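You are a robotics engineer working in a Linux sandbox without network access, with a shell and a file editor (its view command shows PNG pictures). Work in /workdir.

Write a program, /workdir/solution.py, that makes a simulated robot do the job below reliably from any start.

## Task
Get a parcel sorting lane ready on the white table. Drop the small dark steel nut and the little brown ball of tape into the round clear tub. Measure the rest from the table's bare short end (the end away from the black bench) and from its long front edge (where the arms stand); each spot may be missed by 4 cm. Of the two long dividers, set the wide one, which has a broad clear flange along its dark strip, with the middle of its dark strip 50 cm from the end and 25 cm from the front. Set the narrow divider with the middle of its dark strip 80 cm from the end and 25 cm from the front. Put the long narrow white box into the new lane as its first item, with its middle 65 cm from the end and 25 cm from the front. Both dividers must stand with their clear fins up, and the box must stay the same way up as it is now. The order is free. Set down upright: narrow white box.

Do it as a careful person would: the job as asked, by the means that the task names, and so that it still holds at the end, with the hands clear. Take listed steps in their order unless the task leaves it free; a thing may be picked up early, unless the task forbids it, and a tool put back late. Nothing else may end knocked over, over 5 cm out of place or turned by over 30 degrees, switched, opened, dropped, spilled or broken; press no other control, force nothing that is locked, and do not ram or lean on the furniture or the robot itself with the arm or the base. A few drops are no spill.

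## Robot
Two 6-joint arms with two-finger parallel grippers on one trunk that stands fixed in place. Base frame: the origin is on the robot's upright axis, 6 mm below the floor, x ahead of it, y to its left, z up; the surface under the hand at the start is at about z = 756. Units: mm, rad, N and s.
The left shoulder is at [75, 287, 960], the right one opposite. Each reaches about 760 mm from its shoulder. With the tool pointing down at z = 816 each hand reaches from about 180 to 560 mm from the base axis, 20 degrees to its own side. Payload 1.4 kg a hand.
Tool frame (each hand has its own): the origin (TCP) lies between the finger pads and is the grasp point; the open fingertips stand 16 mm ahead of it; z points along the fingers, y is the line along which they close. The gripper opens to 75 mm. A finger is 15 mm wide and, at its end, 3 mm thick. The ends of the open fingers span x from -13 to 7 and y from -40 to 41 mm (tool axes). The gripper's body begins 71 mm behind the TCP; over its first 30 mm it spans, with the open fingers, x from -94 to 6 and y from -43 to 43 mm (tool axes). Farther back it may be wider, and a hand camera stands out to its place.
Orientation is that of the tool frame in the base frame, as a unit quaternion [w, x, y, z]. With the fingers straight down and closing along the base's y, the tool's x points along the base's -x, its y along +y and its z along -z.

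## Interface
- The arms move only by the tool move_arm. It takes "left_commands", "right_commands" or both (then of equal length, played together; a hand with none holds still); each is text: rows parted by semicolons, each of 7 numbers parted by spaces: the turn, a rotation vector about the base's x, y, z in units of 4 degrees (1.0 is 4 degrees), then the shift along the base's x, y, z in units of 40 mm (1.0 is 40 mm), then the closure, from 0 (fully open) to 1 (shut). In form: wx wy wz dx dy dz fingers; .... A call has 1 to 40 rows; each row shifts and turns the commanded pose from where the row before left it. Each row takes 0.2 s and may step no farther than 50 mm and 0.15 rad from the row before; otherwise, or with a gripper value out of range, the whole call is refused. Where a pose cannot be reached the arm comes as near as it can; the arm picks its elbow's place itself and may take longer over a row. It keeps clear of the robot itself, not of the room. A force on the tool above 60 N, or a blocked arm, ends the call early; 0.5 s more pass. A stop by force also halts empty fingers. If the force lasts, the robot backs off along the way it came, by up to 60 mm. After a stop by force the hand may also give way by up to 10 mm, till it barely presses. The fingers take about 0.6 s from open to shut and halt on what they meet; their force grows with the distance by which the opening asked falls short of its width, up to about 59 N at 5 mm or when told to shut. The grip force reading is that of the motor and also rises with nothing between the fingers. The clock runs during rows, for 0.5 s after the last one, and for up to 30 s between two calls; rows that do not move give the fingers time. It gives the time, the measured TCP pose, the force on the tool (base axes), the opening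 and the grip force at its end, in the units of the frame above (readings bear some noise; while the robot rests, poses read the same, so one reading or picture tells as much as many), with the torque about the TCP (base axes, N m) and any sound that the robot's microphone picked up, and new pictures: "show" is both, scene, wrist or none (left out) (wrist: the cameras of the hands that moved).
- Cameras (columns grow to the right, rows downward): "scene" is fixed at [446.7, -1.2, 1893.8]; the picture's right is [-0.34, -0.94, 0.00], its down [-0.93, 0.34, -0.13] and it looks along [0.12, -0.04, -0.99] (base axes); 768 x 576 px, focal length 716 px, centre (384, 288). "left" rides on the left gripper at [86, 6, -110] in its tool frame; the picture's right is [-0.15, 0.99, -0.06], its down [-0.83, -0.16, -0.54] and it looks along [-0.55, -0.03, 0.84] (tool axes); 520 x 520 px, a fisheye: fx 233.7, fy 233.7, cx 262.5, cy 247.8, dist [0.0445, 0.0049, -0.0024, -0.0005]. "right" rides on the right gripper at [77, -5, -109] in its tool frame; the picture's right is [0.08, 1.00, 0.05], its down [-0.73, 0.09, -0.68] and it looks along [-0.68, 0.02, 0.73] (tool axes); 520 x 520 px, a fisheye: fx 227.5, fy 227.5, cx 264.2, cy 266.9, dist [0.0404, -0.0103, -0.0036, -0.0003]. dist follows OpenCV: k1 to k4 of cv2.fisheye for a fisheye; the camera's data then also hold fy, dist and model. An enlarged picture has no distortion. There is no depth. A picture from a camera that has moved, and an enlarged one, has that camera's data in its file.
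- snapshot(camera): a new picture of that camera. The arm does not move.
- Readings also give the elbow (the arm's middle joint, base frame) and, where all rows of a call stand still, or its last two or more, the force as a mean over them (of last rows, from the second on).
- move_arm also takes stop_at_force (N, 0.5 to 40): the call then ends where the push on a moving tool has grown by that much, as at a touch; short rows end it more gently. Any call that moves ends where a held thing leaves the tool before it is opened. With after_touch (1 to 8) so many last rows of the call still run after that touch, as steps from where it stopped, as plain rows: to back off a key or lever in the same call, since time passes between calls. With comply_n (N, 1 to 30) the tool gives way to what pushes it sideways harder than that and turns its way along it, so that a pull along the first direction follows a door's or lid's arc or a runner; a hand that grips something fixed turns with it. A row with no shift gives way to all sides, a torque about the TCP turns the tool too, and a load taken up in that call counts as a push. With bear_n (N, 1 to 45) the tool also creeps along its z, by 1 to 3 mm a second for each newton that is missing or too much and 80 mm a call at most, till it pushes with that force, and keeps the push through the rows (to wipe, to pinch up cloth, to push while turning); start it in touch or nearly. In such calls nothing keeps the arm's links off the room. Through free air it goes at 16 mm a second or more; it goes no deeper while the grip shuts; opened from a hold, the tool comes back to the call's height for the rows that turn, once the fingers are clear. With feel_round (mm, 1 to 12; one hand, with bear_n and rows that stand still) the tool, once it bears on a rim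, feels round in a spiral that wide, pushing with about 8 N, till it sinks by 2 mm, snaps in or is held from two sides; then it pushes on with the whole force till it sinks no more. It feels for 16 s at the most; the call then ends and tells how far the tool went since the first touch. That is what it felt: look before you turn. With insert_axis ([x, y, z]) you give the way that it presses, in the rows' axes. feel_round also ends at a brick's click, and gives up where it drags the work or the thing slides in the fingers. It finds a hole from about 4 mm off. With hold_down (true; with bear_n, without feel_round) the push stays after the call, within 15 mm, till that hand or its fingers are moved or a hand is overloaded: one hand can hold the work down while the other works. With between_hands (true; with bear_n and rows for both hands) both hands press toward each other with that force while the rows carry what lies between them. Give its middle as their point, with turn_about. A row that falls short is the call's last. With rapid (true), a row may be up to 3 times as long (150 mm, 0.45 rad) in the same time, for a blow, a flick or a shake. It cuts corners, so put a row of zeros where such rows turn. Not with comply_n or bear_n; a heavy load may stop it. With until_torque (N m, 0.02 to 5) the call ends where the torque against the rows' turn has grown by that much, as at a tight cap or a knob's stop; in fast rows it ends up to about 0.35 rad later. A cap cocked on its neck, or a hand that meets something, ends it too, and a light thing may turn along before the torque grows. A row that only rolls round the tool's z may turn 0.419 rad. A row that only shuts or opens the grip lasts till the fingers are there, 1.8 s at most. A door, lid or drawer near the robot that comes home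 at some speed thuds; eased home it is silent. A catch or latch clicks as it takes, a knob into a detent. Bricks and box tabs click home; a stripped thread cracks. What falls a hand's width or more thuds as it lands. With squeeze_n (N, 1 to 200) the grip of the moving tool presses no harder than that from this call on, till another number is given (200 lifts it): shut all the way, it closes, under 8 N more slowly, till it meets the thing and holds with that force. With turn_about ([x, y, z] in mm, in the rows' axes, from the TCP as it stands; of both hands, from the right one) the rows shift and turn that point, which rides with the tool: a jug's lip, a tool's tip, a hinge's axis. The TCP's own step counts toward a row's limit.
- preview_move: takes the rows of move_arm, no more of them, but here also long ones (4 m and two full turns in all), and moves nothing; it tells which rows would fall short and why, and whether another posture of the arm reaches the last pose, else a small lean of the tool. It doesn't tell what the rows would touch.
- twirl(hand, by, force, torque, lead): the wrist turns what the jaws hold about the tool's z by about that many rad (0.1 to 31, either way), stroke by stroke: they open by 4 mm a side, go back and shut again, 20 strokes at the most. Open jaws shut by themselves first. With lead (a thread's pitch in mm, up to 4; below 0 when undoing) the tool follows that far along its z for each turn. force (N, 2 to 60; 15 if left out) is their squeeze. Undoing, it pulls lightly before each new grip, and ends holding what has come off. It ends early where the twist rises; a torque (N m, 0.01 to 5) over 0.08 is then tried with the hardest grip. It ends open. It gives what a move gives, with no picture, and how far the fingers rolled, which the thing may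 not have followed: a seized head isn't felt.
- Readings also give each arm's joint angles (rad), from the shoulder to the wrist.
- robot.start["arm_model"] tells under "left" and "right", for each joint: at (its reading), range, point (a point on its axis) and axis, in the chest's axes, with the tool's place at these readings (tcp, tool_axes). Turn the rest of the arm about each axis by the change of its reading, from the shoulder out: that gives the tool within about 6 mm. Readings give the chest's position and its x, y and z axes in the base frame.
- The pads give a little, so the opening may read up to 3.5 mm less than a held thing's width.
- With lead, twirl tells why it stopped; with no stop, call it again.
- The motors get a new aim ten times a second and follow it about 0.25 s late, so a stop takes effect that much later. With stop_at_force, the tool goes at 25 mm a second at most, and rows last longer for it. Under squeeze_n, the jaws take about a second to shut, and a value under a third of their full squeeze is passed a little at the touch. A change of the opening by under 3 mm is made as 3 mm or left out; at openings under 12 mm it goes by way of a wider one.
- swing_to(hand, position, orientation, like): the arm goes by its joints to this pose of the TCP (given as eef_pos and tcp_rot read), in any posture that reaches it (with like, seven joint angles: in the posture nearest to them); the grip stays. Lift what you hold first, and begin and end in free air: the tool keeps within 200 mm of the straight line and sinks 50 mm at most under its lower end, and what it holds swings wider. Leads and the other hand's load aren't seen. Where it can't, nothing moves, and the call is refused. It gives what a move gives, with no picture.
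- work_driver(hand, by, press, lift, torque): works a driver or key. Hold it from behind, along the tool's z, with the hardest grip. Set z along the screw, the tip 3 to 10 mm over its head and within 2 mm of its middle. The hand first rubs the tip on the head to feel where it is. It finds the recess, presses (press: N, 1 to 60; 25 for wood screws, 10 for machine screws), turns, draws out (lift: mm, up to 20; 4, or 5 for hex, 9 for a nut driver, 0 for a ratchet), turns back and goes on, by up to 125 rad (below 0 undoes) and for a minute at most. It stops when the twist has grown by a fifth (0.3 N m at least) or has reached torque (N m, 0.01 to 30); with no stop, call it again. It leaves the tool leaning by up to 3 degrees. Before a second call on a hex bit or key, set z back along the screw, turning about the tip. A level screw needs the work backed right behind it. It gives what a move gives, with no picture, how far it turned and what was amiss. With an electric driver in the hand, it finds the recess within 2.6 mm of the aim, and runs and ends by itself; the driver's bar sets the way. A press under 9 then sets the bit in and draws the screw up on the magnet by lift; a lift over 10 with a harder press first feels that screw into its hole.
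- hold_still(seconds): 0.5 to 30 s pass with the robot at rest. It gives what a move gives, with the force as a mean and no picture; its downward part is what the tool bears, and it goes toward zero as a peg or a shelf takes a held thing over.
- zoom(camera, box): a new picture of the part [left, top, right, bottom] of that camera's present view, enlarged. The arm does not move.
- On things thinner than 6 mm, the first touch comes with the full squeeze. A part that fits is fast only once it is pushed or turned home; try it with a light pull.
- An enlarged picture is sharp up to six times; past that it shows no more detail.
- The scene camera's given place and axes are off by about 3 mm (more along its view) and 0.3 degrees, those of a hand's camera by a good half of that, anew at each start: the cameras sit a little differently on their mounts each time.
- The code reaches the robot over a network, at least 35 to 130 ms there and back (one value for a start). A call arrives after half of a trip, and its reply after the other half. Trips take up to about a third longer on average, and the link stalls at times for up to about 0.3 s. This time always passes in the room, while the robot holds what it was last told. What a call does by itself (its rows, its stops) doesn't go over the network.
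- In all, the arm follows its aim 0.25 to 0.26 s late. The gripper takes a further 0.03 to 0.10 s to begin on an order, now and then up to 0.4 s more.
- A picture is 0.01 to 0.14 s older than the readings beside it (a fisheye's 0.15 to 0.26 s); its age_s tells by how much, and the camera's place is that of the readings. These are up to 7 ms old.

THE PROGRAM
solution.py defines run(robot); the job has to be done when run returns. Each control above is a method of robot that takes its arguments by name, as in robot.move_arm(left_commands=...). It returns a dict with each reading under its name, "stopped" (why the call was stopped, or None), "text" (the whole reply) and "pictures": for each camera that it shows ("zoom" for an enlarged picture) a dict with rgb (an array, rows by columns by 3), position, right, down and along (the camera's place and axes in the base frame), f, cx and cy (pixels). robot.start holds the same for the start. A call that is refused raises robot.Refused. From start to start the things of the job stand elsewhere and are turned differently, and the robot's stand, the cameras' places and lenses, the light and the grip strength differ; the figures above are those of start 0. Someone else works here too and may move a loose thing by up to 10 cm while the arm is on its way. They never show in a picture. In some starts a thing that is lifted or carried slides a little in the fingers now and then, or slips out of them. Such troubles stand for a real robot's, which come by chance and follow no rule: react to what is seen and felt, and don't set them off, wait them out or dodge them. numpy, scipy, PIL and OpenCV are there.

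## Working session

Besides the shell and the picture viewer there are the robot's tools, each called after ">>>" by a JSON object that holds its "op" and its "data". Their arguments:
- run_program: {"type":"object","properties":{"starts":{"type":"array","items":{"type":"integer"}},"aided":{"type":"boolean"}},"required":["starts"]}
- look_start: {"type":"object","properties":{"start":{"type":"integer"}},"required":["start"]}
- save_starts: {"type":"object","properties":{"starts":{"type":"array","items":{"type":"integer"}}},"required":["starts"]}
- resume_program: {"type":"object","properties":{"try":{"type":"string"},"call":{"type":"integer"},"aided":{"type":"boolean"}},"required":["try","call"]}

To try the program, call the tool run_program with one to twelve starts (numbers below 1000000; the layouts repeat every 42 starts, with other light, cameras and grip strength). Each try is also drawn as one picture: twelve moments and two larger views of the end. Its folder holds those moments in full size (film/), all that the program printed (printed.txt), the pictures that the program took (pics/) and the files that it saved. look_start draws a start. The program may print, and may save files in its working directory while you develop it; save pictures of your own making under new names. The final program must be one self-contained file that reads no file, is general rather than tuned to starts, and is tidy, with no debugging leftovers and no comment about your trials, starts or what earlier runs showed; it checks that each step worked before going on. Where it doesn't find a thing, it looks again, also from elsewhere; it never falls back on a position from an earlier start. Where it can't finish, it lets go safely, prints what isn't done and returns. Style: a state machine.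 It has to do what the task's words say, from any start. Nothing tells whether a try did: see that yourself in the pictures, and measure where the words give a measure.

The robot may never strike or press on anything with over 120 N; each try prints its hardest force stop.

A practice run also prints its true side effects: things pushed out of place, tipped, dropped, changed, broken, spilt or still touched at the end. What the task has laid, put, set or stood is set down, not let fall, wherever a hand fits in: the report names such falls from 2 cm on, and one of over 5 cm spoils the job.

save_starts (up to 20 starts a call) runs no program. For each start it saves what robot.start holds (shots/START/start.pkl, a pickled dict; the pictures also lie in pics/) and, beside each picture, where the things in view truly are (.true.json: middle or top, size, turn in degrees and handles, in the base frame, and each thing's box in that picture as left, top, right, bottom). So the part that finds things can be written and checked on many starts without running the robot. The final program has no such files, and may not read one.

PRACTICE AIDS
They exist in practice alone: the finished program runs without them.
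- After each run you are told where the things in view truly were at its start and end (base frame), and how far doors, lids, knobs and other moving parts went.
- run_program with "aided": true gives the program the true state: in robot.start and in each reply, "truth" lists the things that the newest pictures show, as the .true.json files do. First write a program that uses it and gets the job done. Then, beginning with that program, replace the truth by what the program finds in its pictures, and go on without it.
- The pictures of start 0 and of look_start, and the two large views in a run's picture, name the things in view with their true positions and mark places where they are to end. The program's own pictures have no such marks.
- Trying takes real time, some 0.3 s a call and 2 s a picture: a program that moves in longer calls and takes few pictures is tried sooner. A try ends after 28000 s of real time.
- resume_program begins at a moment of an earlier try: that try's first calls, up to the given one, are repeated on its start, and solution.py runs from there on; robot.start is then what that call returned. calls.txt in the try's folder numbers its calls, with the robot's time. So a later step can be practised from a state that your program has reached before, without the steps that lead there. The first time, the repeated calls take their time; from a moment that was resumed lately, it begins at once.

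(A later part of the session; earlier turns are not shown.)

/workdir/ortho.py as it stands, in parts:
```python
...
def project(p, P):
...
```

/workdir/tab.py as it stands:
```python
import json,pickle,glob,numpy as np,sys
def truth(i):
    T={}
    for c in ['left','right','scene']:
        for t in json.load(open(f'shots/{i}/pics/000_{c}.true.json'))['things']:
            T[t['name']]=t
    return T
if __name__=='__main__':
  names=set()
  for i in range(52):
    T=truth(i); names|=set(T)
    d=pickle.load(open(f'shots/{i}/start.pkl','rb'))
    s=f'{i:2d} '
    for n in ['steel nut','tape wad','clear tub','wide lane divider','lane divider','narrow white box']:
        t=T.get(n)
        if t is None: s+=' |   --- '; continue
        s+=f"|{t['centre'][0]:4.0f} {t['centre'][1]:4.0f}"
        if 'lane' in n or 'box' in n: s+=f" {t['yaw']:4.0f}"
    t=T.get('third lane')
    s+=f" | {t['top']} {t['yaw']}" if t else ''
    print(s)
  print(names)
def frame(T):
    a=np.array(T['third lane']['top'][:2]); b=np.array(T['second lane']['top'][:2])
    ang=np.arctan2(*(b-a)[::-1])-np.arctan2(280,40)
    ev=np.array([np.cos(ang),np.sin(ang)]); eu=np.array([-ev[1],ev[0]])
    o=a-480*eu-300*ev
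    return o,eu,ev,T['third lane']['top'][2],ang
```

```bash
cd /workdir; ls runs/004_start0 runs/004_start0/pics; cat runs/004_start0/calls.txt; grep -v '^right_\|^left_\|^chest' runs/004_start0/printed.txt | cut -c1-420
```

```text
runs/004_start0:
calls.txt
film
film.png
pics
printed.txt
solution.py

runs/004_start0/pics:
000_left.json
000_left.png
000_right.json
000_right.png
000_scene.json
000_scene.png
001_zoom.json
001_zoom.png
002_zoom.json
002_zoom.png
003_zoom.json
003_zoom.png
004_zoom.json
004_zoom.png
005_zoom.json
005_zoom.png
007_left.json
007_left.png
007_scene.json
007_scene.png
008_left.json
008_left.png
1 0.1 s zoom
2 0.1 s zoom
3 0.2 s zoom
4 0.2 s zoom
5 0.3 s zoom
6 0.3 s preview_move
7 1.7 s move_arm
8 2.9 s move_arm
[{'name': 'steel nut', 'centre': [530.0, -275.0, 759.0], 'size': [14.0, 12.0, 6.0], 'yaw': -64.0, 'tilt': 0, 'foot_top_z': [756.0, 763.0]}, {'name': 'clear tub', 'centre': [661.0, -491.0, 794.0], 'size': [143.0, 139.0, 75.0], 'yaw': 81.0, 'tilt': 0, 'foot_top_z': [756.0, 832.0]}, {'name': 'tape wad', 'centre': [620.0, -154.0, 766.0], 'size': [28.0, 24.0, 21.0], 'yaw': 117.0, 'tilt': 7, 'foot_top_z': [753.0, 778.0]}, 
{'position': array([ 4.4670e+02, -1.2000e+00,  1.8938e+03]), 'right': array([-0.3383, -0.941 ,  0.    ]), 'down': array([-0.9334,  0.3356, -0.127 ]), 'along': array([ 0.1195, -0.043 , -0.9919]), 'f': 4293.6, 'cx': 744.0, 'cy': -384.0, 'age_s': 0.117, 'rgb': (576, 768, 3)}
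6.00 times; it has an f, cx and cy of its own ['stopped', 'text', '6.00 times; it has an f, cx and cy of its own', 'truth', 'pictures']
{'position': array([ 4.4670e+02, -1.2000e+00,  1.8938e+03]), 'right': array([-0.3383, -0.941 ,  0.    ]), 'down': array([-0.9334,  0.3356, -0.127 ]), 'along': array([ 0.1195, -0.043 , -0.9919]), 'f': 4293.6, 'cx': -474.0, 'cy': 384.0, 'age_s': 0.1, 'rgb': (576, 768, 3)}
6.00 times; it has an f, cx and cy of its own ['stopped', 'text', '6.00 times; it has an f, cx and cy of its own', 'truth', 'pictures']
{'position': array([ 4.4670e+02, -1.2000e+00,  1.8938e+03]), 'right': array([-0.3383, -0.941 ,  0.    ]), 'down': array([-0.9334,  0.3356, -0.127 ]), 'along': array([ 0.1195, -0.043 , -0.9919]), 'f': 3434.9, 'cx': -787.2, 'cy': 969.6, 'age_s': 0.126, 'rgb': (576, 768, 3)}
4.80 times; it has an f, cx and cy of its own ['stopped', 'text', '4.80 times; it has an f, cx and cy of its own', 'truth', 'pictures']
{'position': array([ 4.4670e+02, -1.2000e+00,  1.8938e+03]), 'right': array([-0.3383, -0.941 ,  0.    ]), 'down': array([-0.9334,  0.3356, -0.127 ]), 'along': array([ 0.1195, -0.043 , -0.9919]), 'f': 2146.8, 'cx': 1134.0, 'cy': 213.0, 'age_s': 0.109, 'rgb': (576, 768, 3)}
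3.00 times; it has an f, cx and cy of its own ['stopped', 'text', '3.00 times; it has an f, cx and cy of its own', 'truth', 'pictures']
{'position': array([ 169.9,  101.8, 1133.1]), 'right': array([0.1479, 0.9877, 0.0517]), 'down': array([ 0.8267, -0.1521,  0.5417]), 'along': array([ 0.5429, -0.0374, -0.839 ]), 'f': 534.2, 'cx': 267.2, 'cy': 224.7, 'age_s': 0.182, 'rgb': (520, 520, 3)}
{'stopped': None, 'text': 'left hand would fall short: row 1 (row 1: joint 4 at its end (1 is at the shoulder); short by 240.0 mm and 0.0 rad; no clear posture reaches the last pose from here)', 'left hand would fall short': 'row 1 (row 1: joint 4 at its end (1 is at the shoulder); short by 240.0 mm and 0.0 rad; no clear posture reaches the last pose from here)', 'truth': [{'name': 'steel nut', 'centre': [530.0, -275
time_s: 1.7
left joints allow a turn about the tool's z of: [2.793, -1.396]
time_s: 2.9
left joints allow a turn about the tool's z of: [2.793, -1.396]
['Refused', 'start']
```

```bash
cd /workdir; cat > mont.py <<'E'
import sys
from PIL import Image
def mont(files,out,cols,scale=1.0):
    ims=[Image.open(f).convert('RGB') if isinstance(f,str) else Image.fromarray(f) for f in files]
    if scale!=1: ims=[i.resize((int(i.width*scale),int(i.height*scale)),Image.LANCZOS) for i in ims]
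    w=max(i.width for i in ims);h=max(i.height for i in ims)
    W=Image.new('RGB',(w*cols,h*((len(ims)+cols-1)//cols)))
    for j,i in enumerate(ims): W.paste(i,((j%cols)*w,(j//cols)*h))
    W.save(out)
if __name__=='__main__':
    mont(sys.argv[4:],sys.argv[1],int(sys.argv[2]),float(sys.argv[3]))
E
P=runs/004_start0/pics; python3 mont.py view/a.png 2 1 $P/00[1-4]_zoom.png; python3 mont.py view/b.png 3 1 $P/005_zoom.png $P/007_left.png $P/008_left.png
```

```text
(no output)
```

View /workdir/view/a.png

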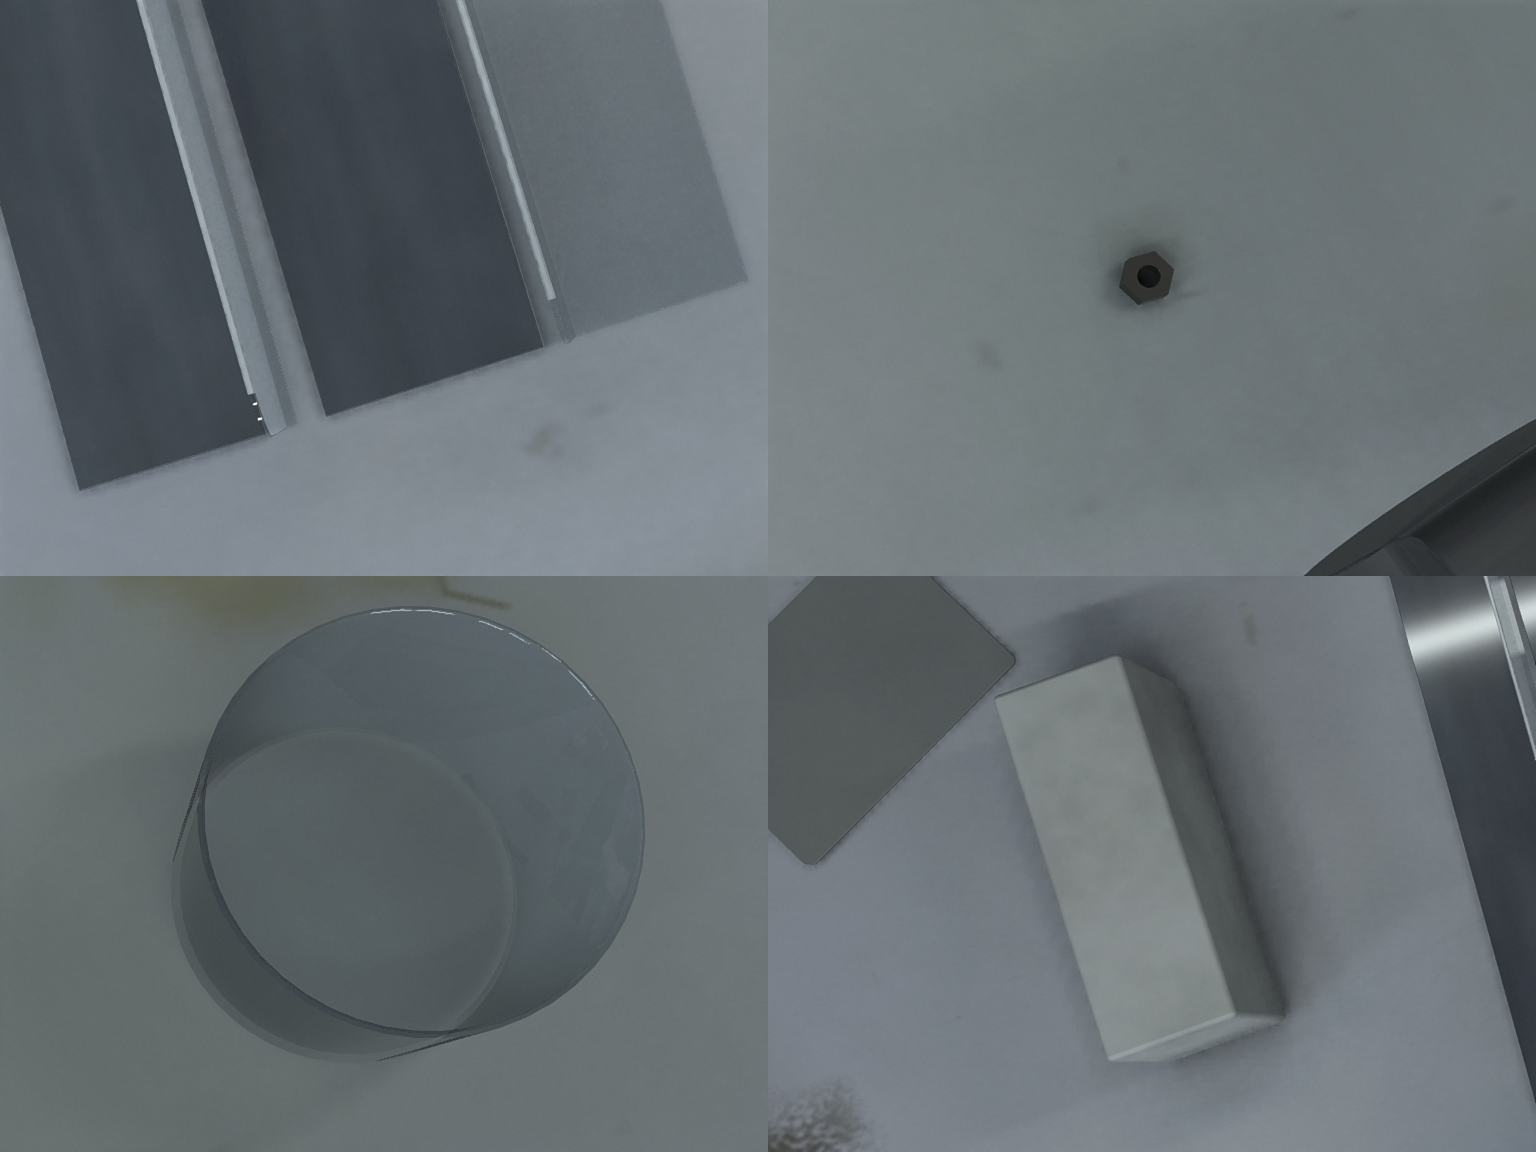

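View /workdir/view/b.png

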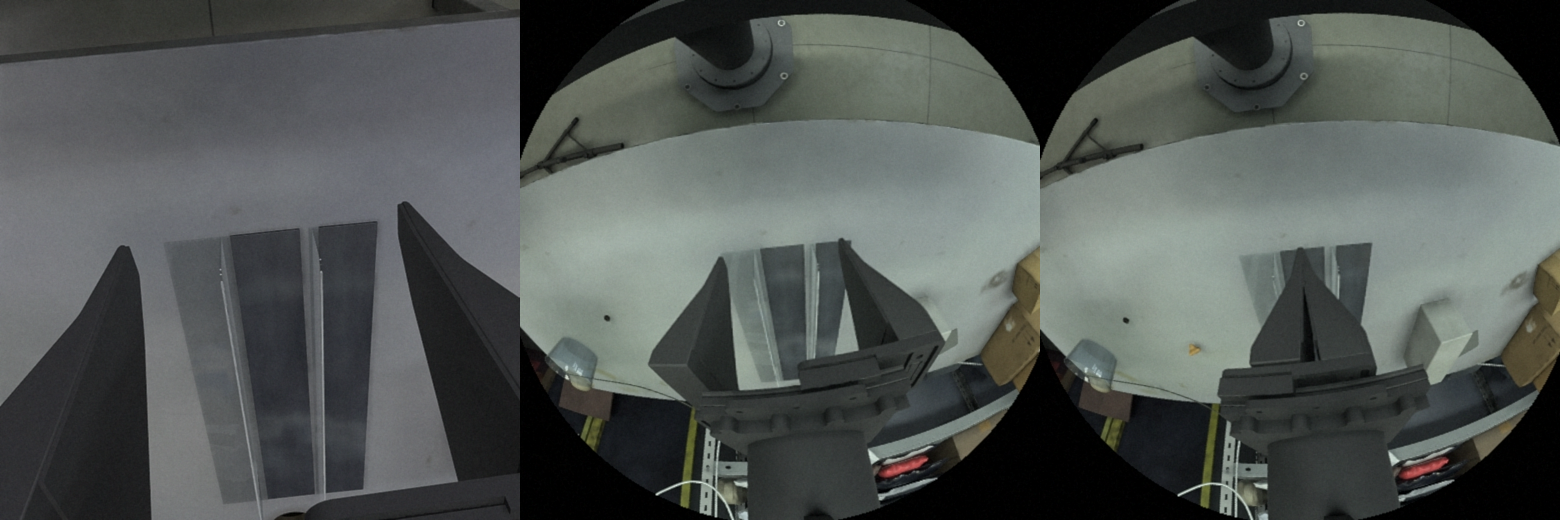

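```bash
cd /workdir; cat > lib0.py <<'E'
import numpy as np, cv2, pickle
from scipy.spatial.transform import Rotation
def unit(v): return v/np.linalg.norm(v,axis=-1,keepdims=True)
def tool_frame(heading, lean=0.0, roll=0.0):
    f=np.array([np.cos(heading),np.sin(heading),0.]); up=np.array([0,0,1.])
    z=f*np.sin(lean)-up*np.cos(lean); y=np.cross(up,f); x=np.cross(y,z)
    return Rotation.from_rotvec(f*roll).as_matrix()@np.column_stack([x,y,z])
def ik(side,p,R):
    b=np.array([60.,300. if side=='left' else -300.,959.9])
    W=p-R@np.array([44.,0,166.2])-b
    q0=np.arctan2(W[1],W[0]); r=np.array([np.cos(q0),np.sin(q0),0]); n=np.array([-r[1],r[0],0])
    zt=R[:,2]; psi=np.arcsin(zt@n); a=unit(zt-(zt@n)*n)
    P=W-74*a; h=P@r-20; v=P[2]; d=np.hypot(h,v); L1,L2=264.0,252.3
    c=(d*d-L1*L1-L2*L2)/(2*L1*L2); bend=np.arccos(np.clip(c,-1,1))
    q1=np.arctan2(h,v)-np.arctan2(L2*np.sin(bend),L1+L2*np.cos(bend))
    q3=bend+0.24; q4=np.arctan2(a@r,a[2])%(2*np.pi)-q1-q3
    k=np.cross(n,a)
    q6=np.arctan2(np.cross(k,R[:,0])@zt,k@R[:,0])
    return np.array([q0,q1,q3,q4,psi,q6]),L1+L2-d
class Arm:
    def __init__(s,robot,side):
        s.robot=robot;s.side=side;s.read(robot.start);s.cp=s.p.copy();s.cR=s.R.copy();s.grip=0
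    def read(s,r):
        s.r=r;s.p=np.array(r[s.side+'_eef_pos']);q=r[s.side+'_tcp_rot'];s.R=Rotation.from_quat([*q[1:],q[0]]).as_matrix()
        s.F=np.array(r[s.side+'_force']);s.w=r[s.side+'_grip_width']
    def go(s,p=None,R=None,grip=None,step=30,rest=0,tag='',**kw):
        p=s.cp if p is None else np.array(p,float);R=s.cR if R is None else R
        if grip is not None:s.grip=grip
        w=Rotation.from_matrix(R@s.cR.T).as_rotvec();d=p-s.cp
        n=int(max(1,np.ceil(np.linalg.norm(d)/step),np.ceil(np.linalg.norm(w)/0.12)))
        n=min(n,40-rest)
        row=' '.join(f'{v:.6f}' for v in [*(np.degrees(w)/4/n),*(d/40/n),s.grip])
        r=s.robot.move_arm(**{s.side+'_commands':';'.join([row]*n+[f'0 0 0 0 0 0 {s.grip}']*rest)},**kw)
        s.cp=p;s.cR=R;s.read(r)
        print(f"{tag} t={r['time_s']} {s.side[0]} cmd={p.round(1)} err={(s.p-p).round(1)} rot={np.degrees(Rotation.from_matrix(s.R@R.T).as_rotvec()).round(1)} F={s.F} mF={r.get(s.side+'_mean force')} w={s.w} ff={r[s.side+'_finger_force']}", r['stopped'] or '')
        return r
E
cat lib0.py > solution.py; cat >> solution.py <<'E'
def run(robot):
    np.set_printoptions(suppress=True)
    R=Arm(robot,'right');L=Arm(robot,'left')
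    print(ik('right',R.p,R.R),robot.start['right_joint angles'])
    print(ik('left',L.p,L.R),robot.start['left_joint angles'])
    R.go([450,-350,850],tool_frame(0,0.2),show='wrist')
    for i in range(3): R.go(rest=2)
    R.go([450,-350,800],show='wrist')
    for z in range(796,740,-4): R.go([450,-350,z],rest=2)
    R.go(show='wrist')
    R.go([450,-350,810],rest=2)
    for f in [3,6]:
        r=R.go([450,-350,740],step=4,stop_at_force=f); print(r['text'])
        R.cp=R.p.copy()
        R.go(rest=2);R.go(rest=2)
        R.go([450,-350,810],rest=2)
    R.go([600,-350,880],tool_frame(0,0.5),show='wrist')
    r=R.go([750,-350,880]); print(r['text'])
    R.go([600,-350,880])
    R.go(rest=2)
E
```

```text
(no output)
```

>>> {"op": "run_program", "data": {"starts": [0], "aided": true}}

```text
start 0: the program ran to its end; ended at 43 s after 33 calls; force stops 0; side effects: none; picture: runs/005_start0/film.png
truly, at the start (base frame, mm): steel nut middle [530.0, -275.0, 759.0], turned -64.0 degrees; clear tub middle [661.0, -491.0, 794.0], turned 81.0 degrees; tape wad middle [620.0, -154.0, 766.0], turned 117.0 degrees; wide lane divider middle [617.0, 56.0, 780.0], turned -92.0 degrees; third lane top [548.0, -247.0, 756.0], turned -93.0 degrees; narrow white box middle [670.0, 325.0, 801.0], turned -90.0 degrees; second lane edge top [485.0, -104.0, 756.0], turned -93.0 degrees; lane divider middle [621.0, 148.0, 780.0], turned -93.0 degrees; second lane top [602.0, 31.0, 756.0], turned -93.0 degrees
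truly, at the end (base frame, mm): steel nut middle [530.0, -275.0, 759.0], turned -64.0 degrees; clear tub middle [661.0, -491.0, 794.0], turned 81.0 degrees; tape wad middle [620.0, -154.0, 766.0], turned 117.0 degrees; wide lane divider middle [617.0, 56.0, 780.0], turned -92.0 degrees; third lane top [548.0, -247.0, 756.0], turned -93.0 degrees; narrow white box middle [670.0, 325.0, 801.0], turned -90.0 degrees; second lane edge top [485.0, -104.0, 756.0], turned -93.0 degrees; lane divider middle [621.0, 148.0, 780.0], turned -93.0 degrees; second lane top [602.0, 31.0, 756.0], turned -93.0 degrees; thin cable middle [853.0, -548.0, 722.0]
]
left_elbow: [109.9, 256.9, 1220.1]
right_eef_pos: [451.4, -350.7, 773.1]
right_tcp_rot: [0.106, 0.001, 0.994, 0.0]
right_force: [-0.8, -0.9, 0.3]
right_wrist_torque: [0.03, 0.08, -0.01]
right_grip_width: 74.9
right_finger_force: 0.0
right_joint angles: [-0.126, 0.672, 0.0, 1.775, 0.487, 1.545, -0.122]
right_elbow: [243.1, -323.0, 1167.1]
right joints allow a turn about the tool's z of: [2.269, -1.92]
chest position: [0.0, -0.0, 959.9]
chest axes: [[1.0, 0.0, 0.0], [0.0, 1.0, 0.0], [0.0, 0.0, 1.0]]
stopped in row 13 (right hand): the force on the tool changed by as much as was asked; the commanded pose now lies on the row's line, as far along as the tool got
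 t=34.5 r cmd=[ 451.4 -350.7  773.1] err=[ 0.   0.  -0.1] rot=[ 0.  -0.7 -0.1] F=[-0.2 -0.5  0. ] mF=[-0.38, -0.03, 0.63] w=74.9 ff=0.1 
 t=35.7 r cmd=[ 451.4 -350.7  773.1] err=[ 0.   0.  -0.1] rot=[ 0.  -0.7 -0.1] F=[-0.4  0.4  1.2] mF=[-0.15, -0.27, 0.4] w=74.9 ff=0.0 
 t=37.0 r cmd=[ 450. -350.  810.] err=[-3.8  0.3 -7.5] rot=[ 0.1  0.2 -0.1] F=[-0.8  0.2 -2.3] mF=[-0.61, -0.2, -2.1] w=74.9 ff=0.1 
 t=38.8 r cmd=[ 600. -350.  880.] err=[-0.2 -3.1  2.9] rot=[-0.4 -0.8 -0.3] F=[-11.6   0.6  -2. ] mF=None w=74.9 ff=0.1 
 t=39.8 r cmd=[ 750. -350.  880.] err=[-100.4   -2.1   -0.5] rot=[-0.2 -0.7 -0.1] F=[-3.8  0.7  0. ] mF=None w=74.9 ff=0.1 
time_s: 39.8
left_eef_pos: [254.7, 94.5, 1023.0]
left_tcp_rot: [-0.002, 0.001, 1.0, -0.004]
left_force: [-0.3, 0.7, -0.4]
left_wrist_torque: [0.02, 0.0, -0.01]
left_grip_width: 74.9
left_finger_force: 0.0
left_joint angles: [0.705, 0.175, 0.0, 1.464, 1.499, 1.562, 0.703]
left_elbow: [109.9, 256.9, 1220.1]
right_eef_pos: [649.6, -352.1, 879.5]
right_tcp_rot: [0.253, 0.0, 0.967, -0.002]
right_force: [-3.8, 0.7, 0.0]
right_wrist_torque: [-0.06, -0.12, -0.06]
right_grip_width: 74.9
right_finger_force: 0.1
right_joint angles: [-0.094, 1.22, 0.0, 0.349, 1.063, 1.527, -0.082]
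right_elbow: [327.0, -325.1, 1051.0]
right hand out of reach, approached as far as the arm can: row 2 (row 2: the arm can't take that pose from this posture; short by 10.0 mm and 0.0 rad)
right joints allow a turn about the tool's z of: [2.094, -1.92]
chest position: [0.0, -0.0, 959.9]
chest axes: [[1.0, 0.0, 0.0], [0.0, 1.0, 0.0], [0.0, 0.0, 1.0]]
 t=41.4 r cmd=[ 600. -350.  880.] err=[-98.3   0.8  -2.8] rot=[-0.2 -0.4 -0.4] F=[ 4.6 -1.  -1.4] mF=None w=74.9 ff=0.0 
 t=42.5 r cmd=[ 600. -350.  880.] err=[-98.5   0.6  -3. ] rot=[-0.3 -0.3 -0.6] F=[4.1 0.1 0.6] mF=[4.44, 0.12, -0.11] w=74.9 ff=0.1
```

```bash
cd /workdir; grep -v '^right_\|^left_\|^chest' runs/005_start0/printed.txt | cut -c1-200; cat runs/005_start0/calls.txt | head -3;  ls runs/005_start0/pics/*.png; P=runs/005_start0/pics; python3 mont.py view/b.png 3 1 $P/001_right.png $P/005_right.png $P/020_right.png
```

```text
(array([0.22026075, 0.16295268, 1.47977781, 1.49906598, 0.00824365,
       0.22025991]), np.float64(96.00626281864766)) [0.222, 0.164, 0.0, 1.48, 1.499, 1.564, 0.222]
(array([-0.70687672,  0.17481762,  1.46414202,  1.50048754, -0.00868308,
       -0.70488603]), np.float64(93.67571314127065)) [0.707, 0.175, 0.0, 1.464, 1.499, 1.562, 0.703]
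 t=2.4 r cmd=[ 450. -350.  850.] err=[-4.8  0.   0.7] rot=[-0.1  0.9 -0.2] F=[-5.9  1.8 -0.6] mF=None w=74.9 ff=0.1 
 t=3.5 r cmd=[ 450. -350.  850.] err=[-3.7 -0.1  1.3] rot=[-0.1  0.7 -0.2] F=[-4.1  1.1 -0.6] mF=[-4.84, 1.12, 0.0] w=74.9 ff=0.2 
 t=4.7 r cmd=[ 450. -350.  850.] err=[-3.7 -0.1  1.3] rot=[-0.1  0.7 -0.2] F=[-4.   0.7 -0.3] mF=[-4.19, 1.11, -0.01] w=74.9 ff=0.0 
 t=5.8 r cmd=[ 450. -350.  850.] err=[-3.7 -0.1  1.3] rot=[-0.1  0.7 -0.2] F=[-4.3  1.7 -0.2] mF=[-4.17, 0.86, 0.1] w=74.9 ff=0.1 
 t=6.8 r cmd=[ 450. -350.  800.] err=[ 2.  -1.4  4.8] rot=[-0.3 -0.5 -0.3] F=[3.9 0.  0.9] mF=None w=74.9 ff=0.1 
 t=8.0 r cmd=[ 450. -350.  796.] err=[ 2.4 -1.1  5. ] rot=[-0.3 -0.5 -0.1] F=[0.5 0.2 1.2] mF=[0.18, 0.22, 2.41] w=74.9 ff=0.2 
 t=9.1 r cmd=[ 450. -350.  792.] err=[ 1.7 -0.8  4.8] rot=[-0.3 -0.5 -0.1] F=[-1.1 -0.3  1.5] mF=[-1.29, 0.38, 1.84] w=74.9 ff=0.0 
 t=10.3 r cmd=[ 450. -350.  788.] err=[ 2.6 -0.7  5. ] rot=[-0.3 -0.5 -0.1] F=[1.2 1.2 0.5] mF=[0.21, -0.13, 1.89] w=74.9 ff=0.1 
 t=11.4 r cmd=[ 450. -350.  784.] err=[ 2.1 -0.8  4.9] rot=[-0.3 -0.5 -0.1] F=[-0.6  0.   0.9] mF=[0.16, 0.36, 1.96] w=74.9 ff=0.0 
 t=12.6 r cmd=[ 450. -350.  780.] err=[ 1.5 -0.4  4.3] rot=[-0.3 -0.4 -0.1] F=[-0.6  0.9  1.5] mF=[-1.18, 0.43, 1.87] w=74.9 ff=0.1 
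 t=13.7 r cmd=[ 450. -350.  776.] err=[ 2.9 -1.1  5.1] rot=[-0.3 -0.5 -0.1] F=[1.7 0.  2. ] mF=[0.02, 0.04, 1.9] w=74.9 ff=0.1 
 t=14.9 r cmd=[ 450. -350.  772.] err=[ 2.7 -0.7  4.4] rot=[-0.3 -0.5 -0.1] F=[ 0.3 -0.2  2. ] mF=[0.14, 0.16, 2.16] w=74.9 ff=0.1 
 t=16.1 r cmd=[ 450. -350.  768.] err=[ 3.  -0.7  5. ] rot=[-0.3 -0.5 -0.1] F=[-1.2 -1.4  3.3] mF=[0.37, -0.46, 3.09] w=74.9 ff=0.1 
 t=17.2 r cmd=[ 450. -350.  764.] err=[ 2.9 -0.9  8.8] rot=[-0.3 -0.5 -0.1] F=[-0.5 -0.2  3.7] mF=[0.04, -0.03, 4.02] w=74.9 ff=0.0 
 t=18.4 r cmd=[ 450. -350.  760.] err=[ 3.  -0.7 12.6] rot=[-0.3 -0.5 -0.1] F=[-1.4  0.3  6.3] mF=[-1.94, 0.27, 6.91] w=74.9 ff=0.1 
 t=19.5 r cmd=[ 450. -350.  756.] err=[ 2.9 -0.8 16.5] rot=[-0.3 -0.5 -0.1] F=[-2.9 -0.3  9.1] mF=[-2.22, 0.03, 9.06] w=74.9 ff=0.1 
 t=20.7 r cmd=[ 450. -350.  752.] err=[ 2.9 -0.7 20.3] rot=[-0.3 -0.5 -0.1] F=[-3.2  0.3  9.9] mF=[-2.83, 0.1, 10.84] w=74.9 ff=0.1 
 t=21.8 r cmd=[ 450. -350.  748.] err=[ 3.1 -0.8 23.9] rot=[-0.1 -0.6 -0.1] F=[-4.1  0.1 11.5] mF=[-3.4, -0.01, 13.1] w=74.9 ff=0.0 
 t=23.0 r cmd=[ 450. -350.  744.] err=[ 3.1 -0.5 27.6] rot=[ 0.2 -0.5 -0.1] F=[-4.3 -0.8 13.5] mF=[-4.87, -0.55, 14.46] w=74.9 ff=0.0 
 t=23.7 r cmd=[ 450. -350.  744.] err=[ 3.1 -0.5 27.6] rot=[ 0.2 -0.5 -0.1] F=[-4.4 -0.6 14.7] mF=[-4.34, -0.15, 14.61] w=74.9 ff=0.1 
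 t=25.3 r cmd=[ 450. -350.  810.] err=[-2.6  0.7 -5.5] rot=[ 0.4  0.8 -0.2] F=[-0.1 -0.4 -2. ] mF=[0.4, -0.14, -1.88] w=74.9 ff=0.1 
 t=26.7 r cmd=[ 450. -350.  740.] err=[ 2.1 -0.1 64.4] rot=[ 0.4 -0.5 -0.1] F=[ 0.2 -0.6 -0.3] mF=None w=74.9 ff=0.0 stopped in row 4 (right hand): the force on the tool changed by as much as was aske
time_s: 26.7
right joints allow a turn about the tool's z of: [2.269, -1.92]
stopped in row 4 (right hand): the force on the tool changed by as much as was asked; the commanded pose now lies on the row's line, as far along as the tool got
 t=27.8 r cmd=[ 452.1 -350.1  804.4] err=[-0.5 -0.4 -0.3] rot=[ 0.2 -0.4 -0.1] F=[ 2.5 -0.5  0.5] mF=[2.96, -0.32, -0.24] w=74.9 ff=0.1 
 t=29.0 r cmd=[ 452.1 -350.1  804.4] err=[-0.5 -0.4 -0.3] rot=[ 0.2 -0.4 -0.1] F=[2.7 0.1 0.1] mF=[2.36, -0.33, 0.01] w=74.9 ff=0.1 
 t=30.1 r cmd=[ 450. -350.  810.] err=[-2.6  0.1 -5.4] rot=[ 0.1  0.6 -0.2] F=[ 0.5 -0.4 -0.5] mF=[1.77, -0.42, -1.57] w=74.9 ff=0.0 
 t=33.4 r cmd=[ 450. -350.  740.] err=[ 1.4 -0.7 33.1] rot=[ 0.  -0.7 -0.1] F=[-0.8 -0.9  0.3] mF=None w=74.9 ff=0.0 stopped in row 13 (right hand): the force on the tool changed by as much as was ask
time_s: 33.4
right joints allow a turn about the tool's z of: [2.269, -1.92]
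stopped in row 13 (right hand): the force on the tool changed by as much as was asked; the commanded pose now lies on the row's line, as far along as the tool got
 t=34.5 r cmd=[ 451.4 -350.7  773.1] err=[ 0.   0.  -0.1] rot=[ 0.  -0.7 -0.1] F=[-0.2 -0.5  0. ] mF=[-0.38, -0.03, 0.63] w=74.9 ff=0.1 
 t=35.7 r cmd=[ 451.4 -350.7  773.1] err=[ 0.   0.  -0.1] rot=[ 0.  -0.7 -0.1] F=[-0.4  0.4  1.2] mF=[-0.15, -0.27, 0.4] w=74.9 ff=0.0 
 t=37.0 r cmd=[ 450. -350.  810.] err=[-3.8  0.3 -7.5] rot=[ 0.1  0.2 -0.1] F=[-0.8  0.2 -2.3] mF=[-0.61, -0.2, -2.1] w=74.9 ff=0.1 
 t=38.8 r cmd=[ 600. -350.  880.] err=[-0.2 -3.1  2.9] rot=[-0.4 -0.8 -0.3] F=[-11.6   0.6  -2. ] mF=None w=74.9 ff=0.1 
 t=39.8 r cmd=[ 750. -350.  880.] err=[-100.4   -2.1   -0.5] rot=[-0.2 -0.7 -0.1] F=[-3.8  0.7  0. ] mF=None w=74.9 ff=0.1 
time_s: 39.8
right hand out of reach, approached as far as the arm can: row 2 (row 2: the arm can't take that pose from this posture; short by 10.0 mm and 0.0 rad)
right joints allow a turn about the tool's z of: [2.094, -1.92]
 t=41.4 r cmd=[ 600. -350.  880.] err=[-98.3   0.8  -2.8] rot=[-0.2 -0.4 -0.4] F=[ 4.6 -1.  -1.4] mF=None w=74.9 ff=0.0 
 t=42.5 r cmd=[ 600. -350.  880.] err=[-98.5   0.6  -3. ] rot=[-0.3 -0.3 -0.6] F=[4.1 0.1 0.6] mF=[4.44, 0.12, -0.11] w=74.9 ff=0.1 
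1 2.4 s move_arm
2 3.5 s move_arm
3 4.7 s move_arm
runs/005_start0/pics/000_left.png
runs/005_start0/pics/000_right.png
runs/005_start0/pics/000_scene.png
runs/005_start0/pics/001_right.png
runs/005_start0/pics/006_right.png
runs/005_start0/pics/024_right.png
runs/005_start0/pics/036_right.pngTraceback (most recent call last):
  File "/workdir/mont.py", line 11, in <module>
    mont(sys.argv[4:],sys.argv[1],int(sys.argv[2]),float(sys.argv[3]))
    ~~~~^^^^^^^^^^^^^^^^^^^^^^^^^^^^^^^^^^^^^^^^^^^^^^^^^^^^^^^^^^^^^^
  File "/workdir/mont.py", line 4, in mont
    ims=[Image.open(f).convert('RGB') if isinstance(f,str) else Image.fromarray(f) for f in files]
         ~~~~~~~~~~^^^
    fp = builtins.open(filename, "rb")
FileNotFoundError: [Errno 2] No such file or directory: 'runs/005_start0/pics/005_right.png'
```

View /workdir/runs/005_start0/film.png

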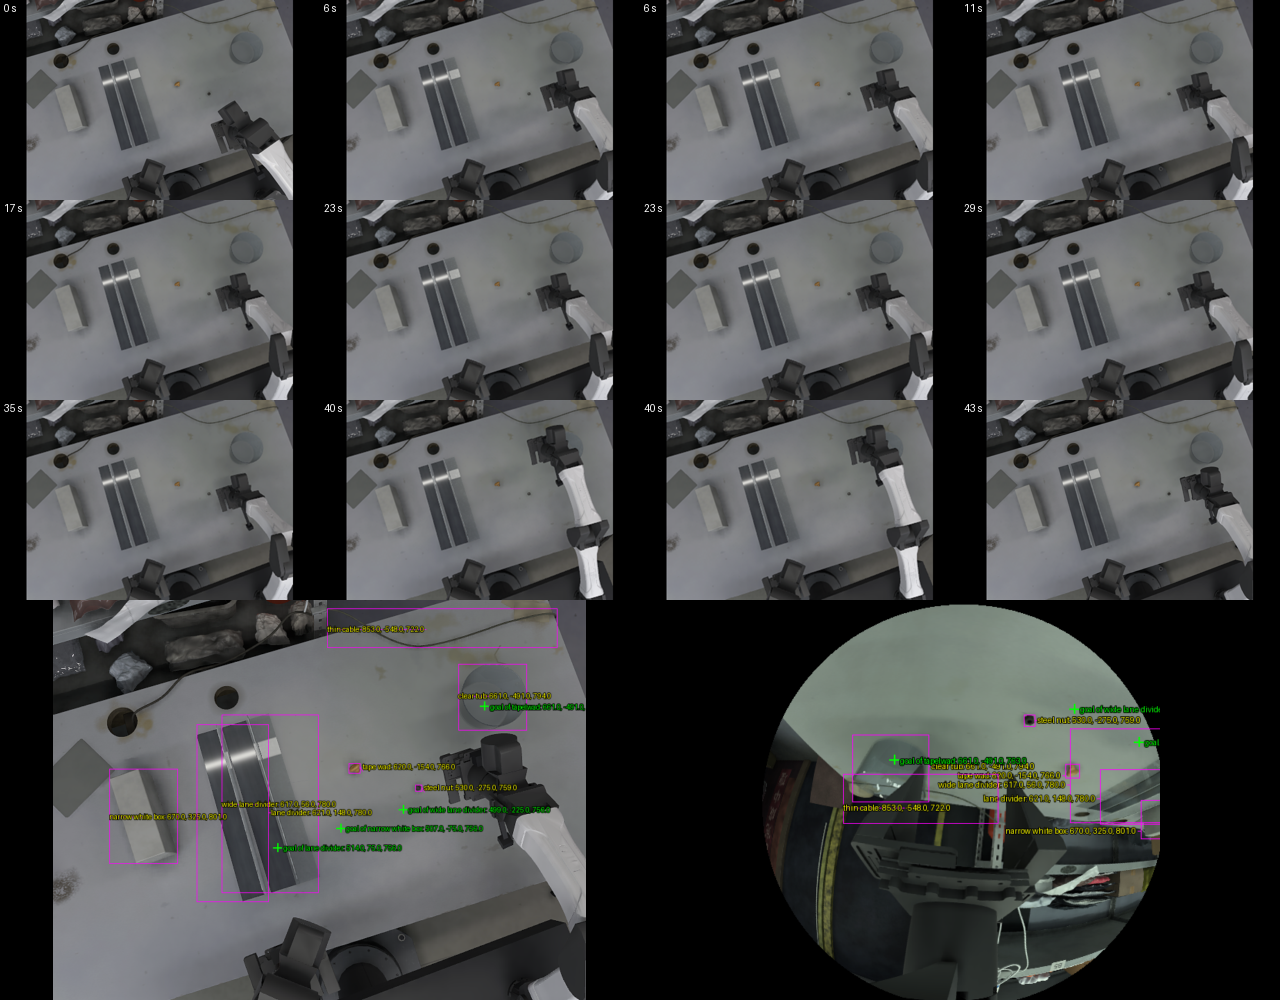

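```bash
cd /workdir; cat lib0.py > solution.py; cat >> solution.py <<'E'
def run(robot):
    import io,contextlib
    np.set_printoptions(suppress=True)
    T={t['name']:t for t in robot.start['truth']}
    z=T['clear tub']['foot_top_z'][0]
    R=Arm(robot,'right');L=Arm(robot,'left')
    out=[]
    def keep(a,r):
        out.append((a.side,a.p,a.R,r[a.side+'_joint angles'],r['pictures'][a.side]))
    with contextlib.redirect_stdout(io.StringIO()):
        R.go([200,-520,1000],tool_frame(-0.8,0.1))
        for p,f in [([400,150,z+200],(0,0.1,0)),([400,150,z+130],(0,0.1,0)),([400,150,z+200],(0,0.1,0)),([560,120,z+170],(0,0.5,0)),([450,250,z+170],(1.2,0,0)),([450,250,z+170],(-1.2,0,0)),([350,-50,z+170],(0,0.2,0))]:
            keep(L,L.go(p,tool_frame(*f),rest=2,show='wrist'))
        L.go([350,250,1000]);L.go([200,520,1000],tool_frame(0.8,0.1))
        R.go([350,-250,1000],tool_frame(0,0.1))
        for p,f in [([380,-20,z+200],(0,0.1,0)),([380,-20,z+130],(0,0.1,0)),([380,-20,z+200],(0,0.1,0)),([560,-120,z+170],(0,0.5,0)),([450,-150,z+170],(1.2,0,0)),([420,-150,z+170],(-1.2,0,0)),([400,-300,z+170],(0,0.2,0))]:
            keep(R,R.go(p,tool_frame(*f),rest=2,show='wrist'))
    pickle.dump(out,open('wr.pkl','wb'))
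E
```

```text
(no output)
```

>>> {"op": "run_program", "data": {"starts": [0,3,12,20], "aided": true}}

```text
start 0: the program ran to its end; ended at 49 s after 18 calls; force stops 0; side effects: none; picture: runs/006_start0/film.png
truly, at the start (base frame, mm): steel nut middle [530.0, -275.0, 759.0], turned -64.0 degrees; clear tub middle [661.0, -491.0, 794.0], turned 81.0 degrees; tape wad middle [620.0, -154.0, 766.0], turned 117.0 degrees; wide lane divider middle [617.0, 56.0, 780.0], turned -92.0 degrees; third lane top [548.0, -247.0, 756.0], turned -93.0 degrees; narrow white box middle [670.0, 325.0, 801.0], turned -90.0 degrees; second lane edge top [485.0, -104.0, 756.0], turned -93.0 degrees; lane divider middle [621.0, 148.0, 780.0], turned -93.0 degrees; second lane top [602.0, 31.0, 756.0], turned -93.0 degrees
truly, at the end (base frame, mm): steel nut middle [530.0, -275.0, 759.0], turned -64.0 degrees; clear tub middle [661.0, -491.0, 794.0], turned 81.0 degrees; tape wad middle [620.0, -154.0, 766.0], turned 117.0 degrees; wide lane divider middle [617.0, 56.0, 780.0], turned -92.0 degrees; third lane top [548.0, -247.0, 756.0], turned -93.0 degrees; narrow white box middle [670.0, 325.0, 801.0], turned -90.0 degrees; second lane edge top [485.0, -104.0, 756.0], turned -93.0 degrees; lane divider middle [621.0, 148.0, 780.0], turned -93.0 degrees; second lane top [602.0, 31.0, 756.0], turned -93.0 degrees

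start 3: the program ran to its end; ended at 50 s after 18 calls; force stops 0; side effects: none; picture: runs/006_start3/film.png
truly, at the start (base frame, mm): steel nut middle [665.0, -133.0, 759.0], turned -105.0 degrees; clear tub middle [631.0, -422.0, 792.0], turned -108.0 degrees; tape wad middle [411.0, -158.0, 765.0], turned -86.0 degrees; wide lane divider middle [486.0, 85.0, 779.0], turned -98.0 degrees; third lane top [570.0, -161.0, 756.0], turned -86.0 degrees; narrow white box middle [641.0, 343.0, 797.0], turned 92.0 degrees; second lane edge top [491.0, -26.0, 756.0], turned -86.0 degrees; lane divider middle [527.0, 235.0, 779.0], turned -86.0 degrees; second lane top [591.0, 122.0, 756.0], turned -86.0 degrees
truly, at the end (base frame, mm): steel nut middle [665.0, -133.0, 759.0], turned -105.0 degrees; clear tub middle [631.0, -422.0, 792.0], turned -108.0 degrees; tape wad middle [411.0, -158.0, 765.0], turned -86.0 degrees; wide lane divider middle [486.0, 85.0, 779.0], turned -98.0 degrees; third lane top [570.0, -161.0, 756.0], turned -86.0 degrees; narrow white box middle [641.0, 343.0, 797.0], turned 92.0 degrees; second lane edge top [491.0, -26.0, 756.0], turned -86.0 degrees; lane divider middle [527.0, 235.0, 779.0], turned -86.0 degrees; second lane top [591.0, 122.0, 756.0], turned -86.0 degrees

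start 12: the program ran to its end; ended at 49 s after 18 calls; force stops 0; side effects: none; picture: runs/006_start12/film.png
truly, at the start (base frame, mm): steel nut middle [571.0, -166.0, 757.0], turned 74.0 degrees; clear tub middle [571.0, -377.0, 793.0], turned 101.0 degrees; tape wad middle [393.0, -134.0, 763.0], turned 108.0 degrees; wide lane divider middle [576.0, -21.0, 777.0], turned -86.0 degrees; third lane top [471.0, -226.0, 754.0], turned -96.0 degrees; narrow white box middle [641.0, 318.0, 796.0], turned 59.0 degrees; second lane edge top [416.0, -80.0, 754.0], turned -96.0 degrees; lane divider middle [556.0, 165.0, 777.0], turned -96.0 degrees; second lane top [540.0, 48.0, 754.0], turned -96.0 degrees
truly, at the end (base frame, mm): steel nut middle [571.0, -166.0, 757.0], turned 74.0 degrees; clear tub middle [571.0, -377.0, 793.0], turned 101.0 degrees; tape wad middle [393.0, -134.0, 763.0], turned 108.0 degrees; wide lane divider middle [576.0, -21.0, 777.0], turned -86.0 degrees; third lane top [471.0, -226.0, 754.0], turned -96.0 degrees; narrow white box middle [641.0, 318.0, 796.0], turned 59.0 degrees; second lane edge top [416.0, -80.0, 754.0], turned -96.0 degrees; lane divider middle [556.0, 165.0, 777.0], turned -96.0 degrees; second lane top [540.0, 48.0, 754.0], turned -96.0 degrees

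start 20: the program ran to its end; ended at 49 s after 18 calls; force stops 0; side effects: none; picture: runs/006_start20/film.png
truly, at the start (base frame, mm): steel nut middle [612.0, -215.0, 751.0], turned -172.0 degrees; clear tub middle [656.0, -346.0, 786.0], turned 172.0 degrees; tape wad middle [570.0, -149.0, 757.0], turned -166.0 degrees; wide lane divider middle [605.0, 108.0, 771.0], turned -83.0 degrees; third lane top [532.0, -159.0, 747.0], turned -86.0 degrees; narrow white box middle [636.0, 405.0, 790.0], turned -130.0 degrees; second lane edge top [453.0, -24.0, 747.0], turned -86.0 degrees; lane divider middle [586.0, 243.0, 771.0], turned -86.0 degrees; second lane top [553.0, 123.0, 747.0], turned -86.0 degrees
truly, at the end (base frame, mm): steel nut middle [612.0, -215.0, 751.0], turned -172.0 degrees; clear tub middle [656.0, -346.0, 786.0], turned 172.0 degrees; tape wad middle [570.0, -149.0, 757.0], turned -166.0 degrees; wide lane divider middle [605.0, 108.0, 771.0], turned -83.0 degrees; third lane top [532.0, -159.0, 747.0], turned -86.0 degrees; narrow white box middle [636.0, 405.0, 790.0], turned -130.0 degrees; second lane edge top [453.0, -24.0, 747.0], turned -86.0 degrees; lane divider middle [586.0, 243.0, 771.0], turned -86.0 degrees; second lane top [553.0, 123.0, 747.0], turned -86.0 degrees
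```

```bash
cd /workdir; ls runs/006_start0; cat > wr1.py <<'E'
import numpy as np, cv2, pickle, sys, glob
from tab import *
from ortho import project
from mont import mont
def segs(T):
    o,eu,ev,z,ang=frame(T); S=[]
    P=lambda u,v:np.r_[o+u*eu+v*ev,z]
    S+=[(P(0,0),P(1500,0),1),(P(0,700),P(0,0),1),(P(1300,700),P(100,700),1)]
    for n,w,W in [('wide lane divider',60,116),('lane divider',52,61)]:
        t=T[n]; a=np.radians(t['yaw']); ex=np.array([np.cos(a),np.sin(a),0]); ey=np.array([-ex[1],ex[0],0])
        c=np.r_[t['centre'][:2],z+2]-ex*(W/2-w/2)
        C=[c+sx*w/2*ex+sy*199*ey for sx,sy in [(-1,-1),(1,-1),(1,1),(-1,1)]]
        S+=[(C[i],C[(i+1)%4],1) for i in range(4)]
    t=T['narrow white box']; a=np.radians(t['yaw']); ex=np.array([np.cos(a),np.sin(a),0]); ey=np.array([-ex[1],ex[0],0])
    c=np.r_[t['centre'][:2],z+t['size'][2]]
    C=[c+sx*t['size'][0]/2*ex+sy*t['size'][1]/2*ey for sx,sy in [(-1,-1),(1,-1),(1,1),(-1,1)]]
    S+=[(C[(i+1)%4],C[i],1) for i in range(4)]
    return S
def draw(pic,S):
    im=pic['rgb'].copy()
    for a,b,_ in S:
        for uv in project(pic,np.linspace(a,b,int(np.linalg.norm(a-b)/12)+2)): 
            cv2.circle(im,tuple(int(x) for x in uv),0,(255,0,0),1)
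    return im
if __name__=='__main__':
    i=int(sys.argv[1]); D=pickle.load(open(glob.glob(f'runs/006_start{i}/**/wr.pkl',recursive=True)[0],'rb'))
    mont([draw(D[k][4],segs(truth(i))) for k in [0,3,4,7,10,11]],'view/b.png',3)
E
python3 wr1.py 12
```

```text
calls.txt
film
film.png
pics
printed.txt
solution.py
wr.pkl
```

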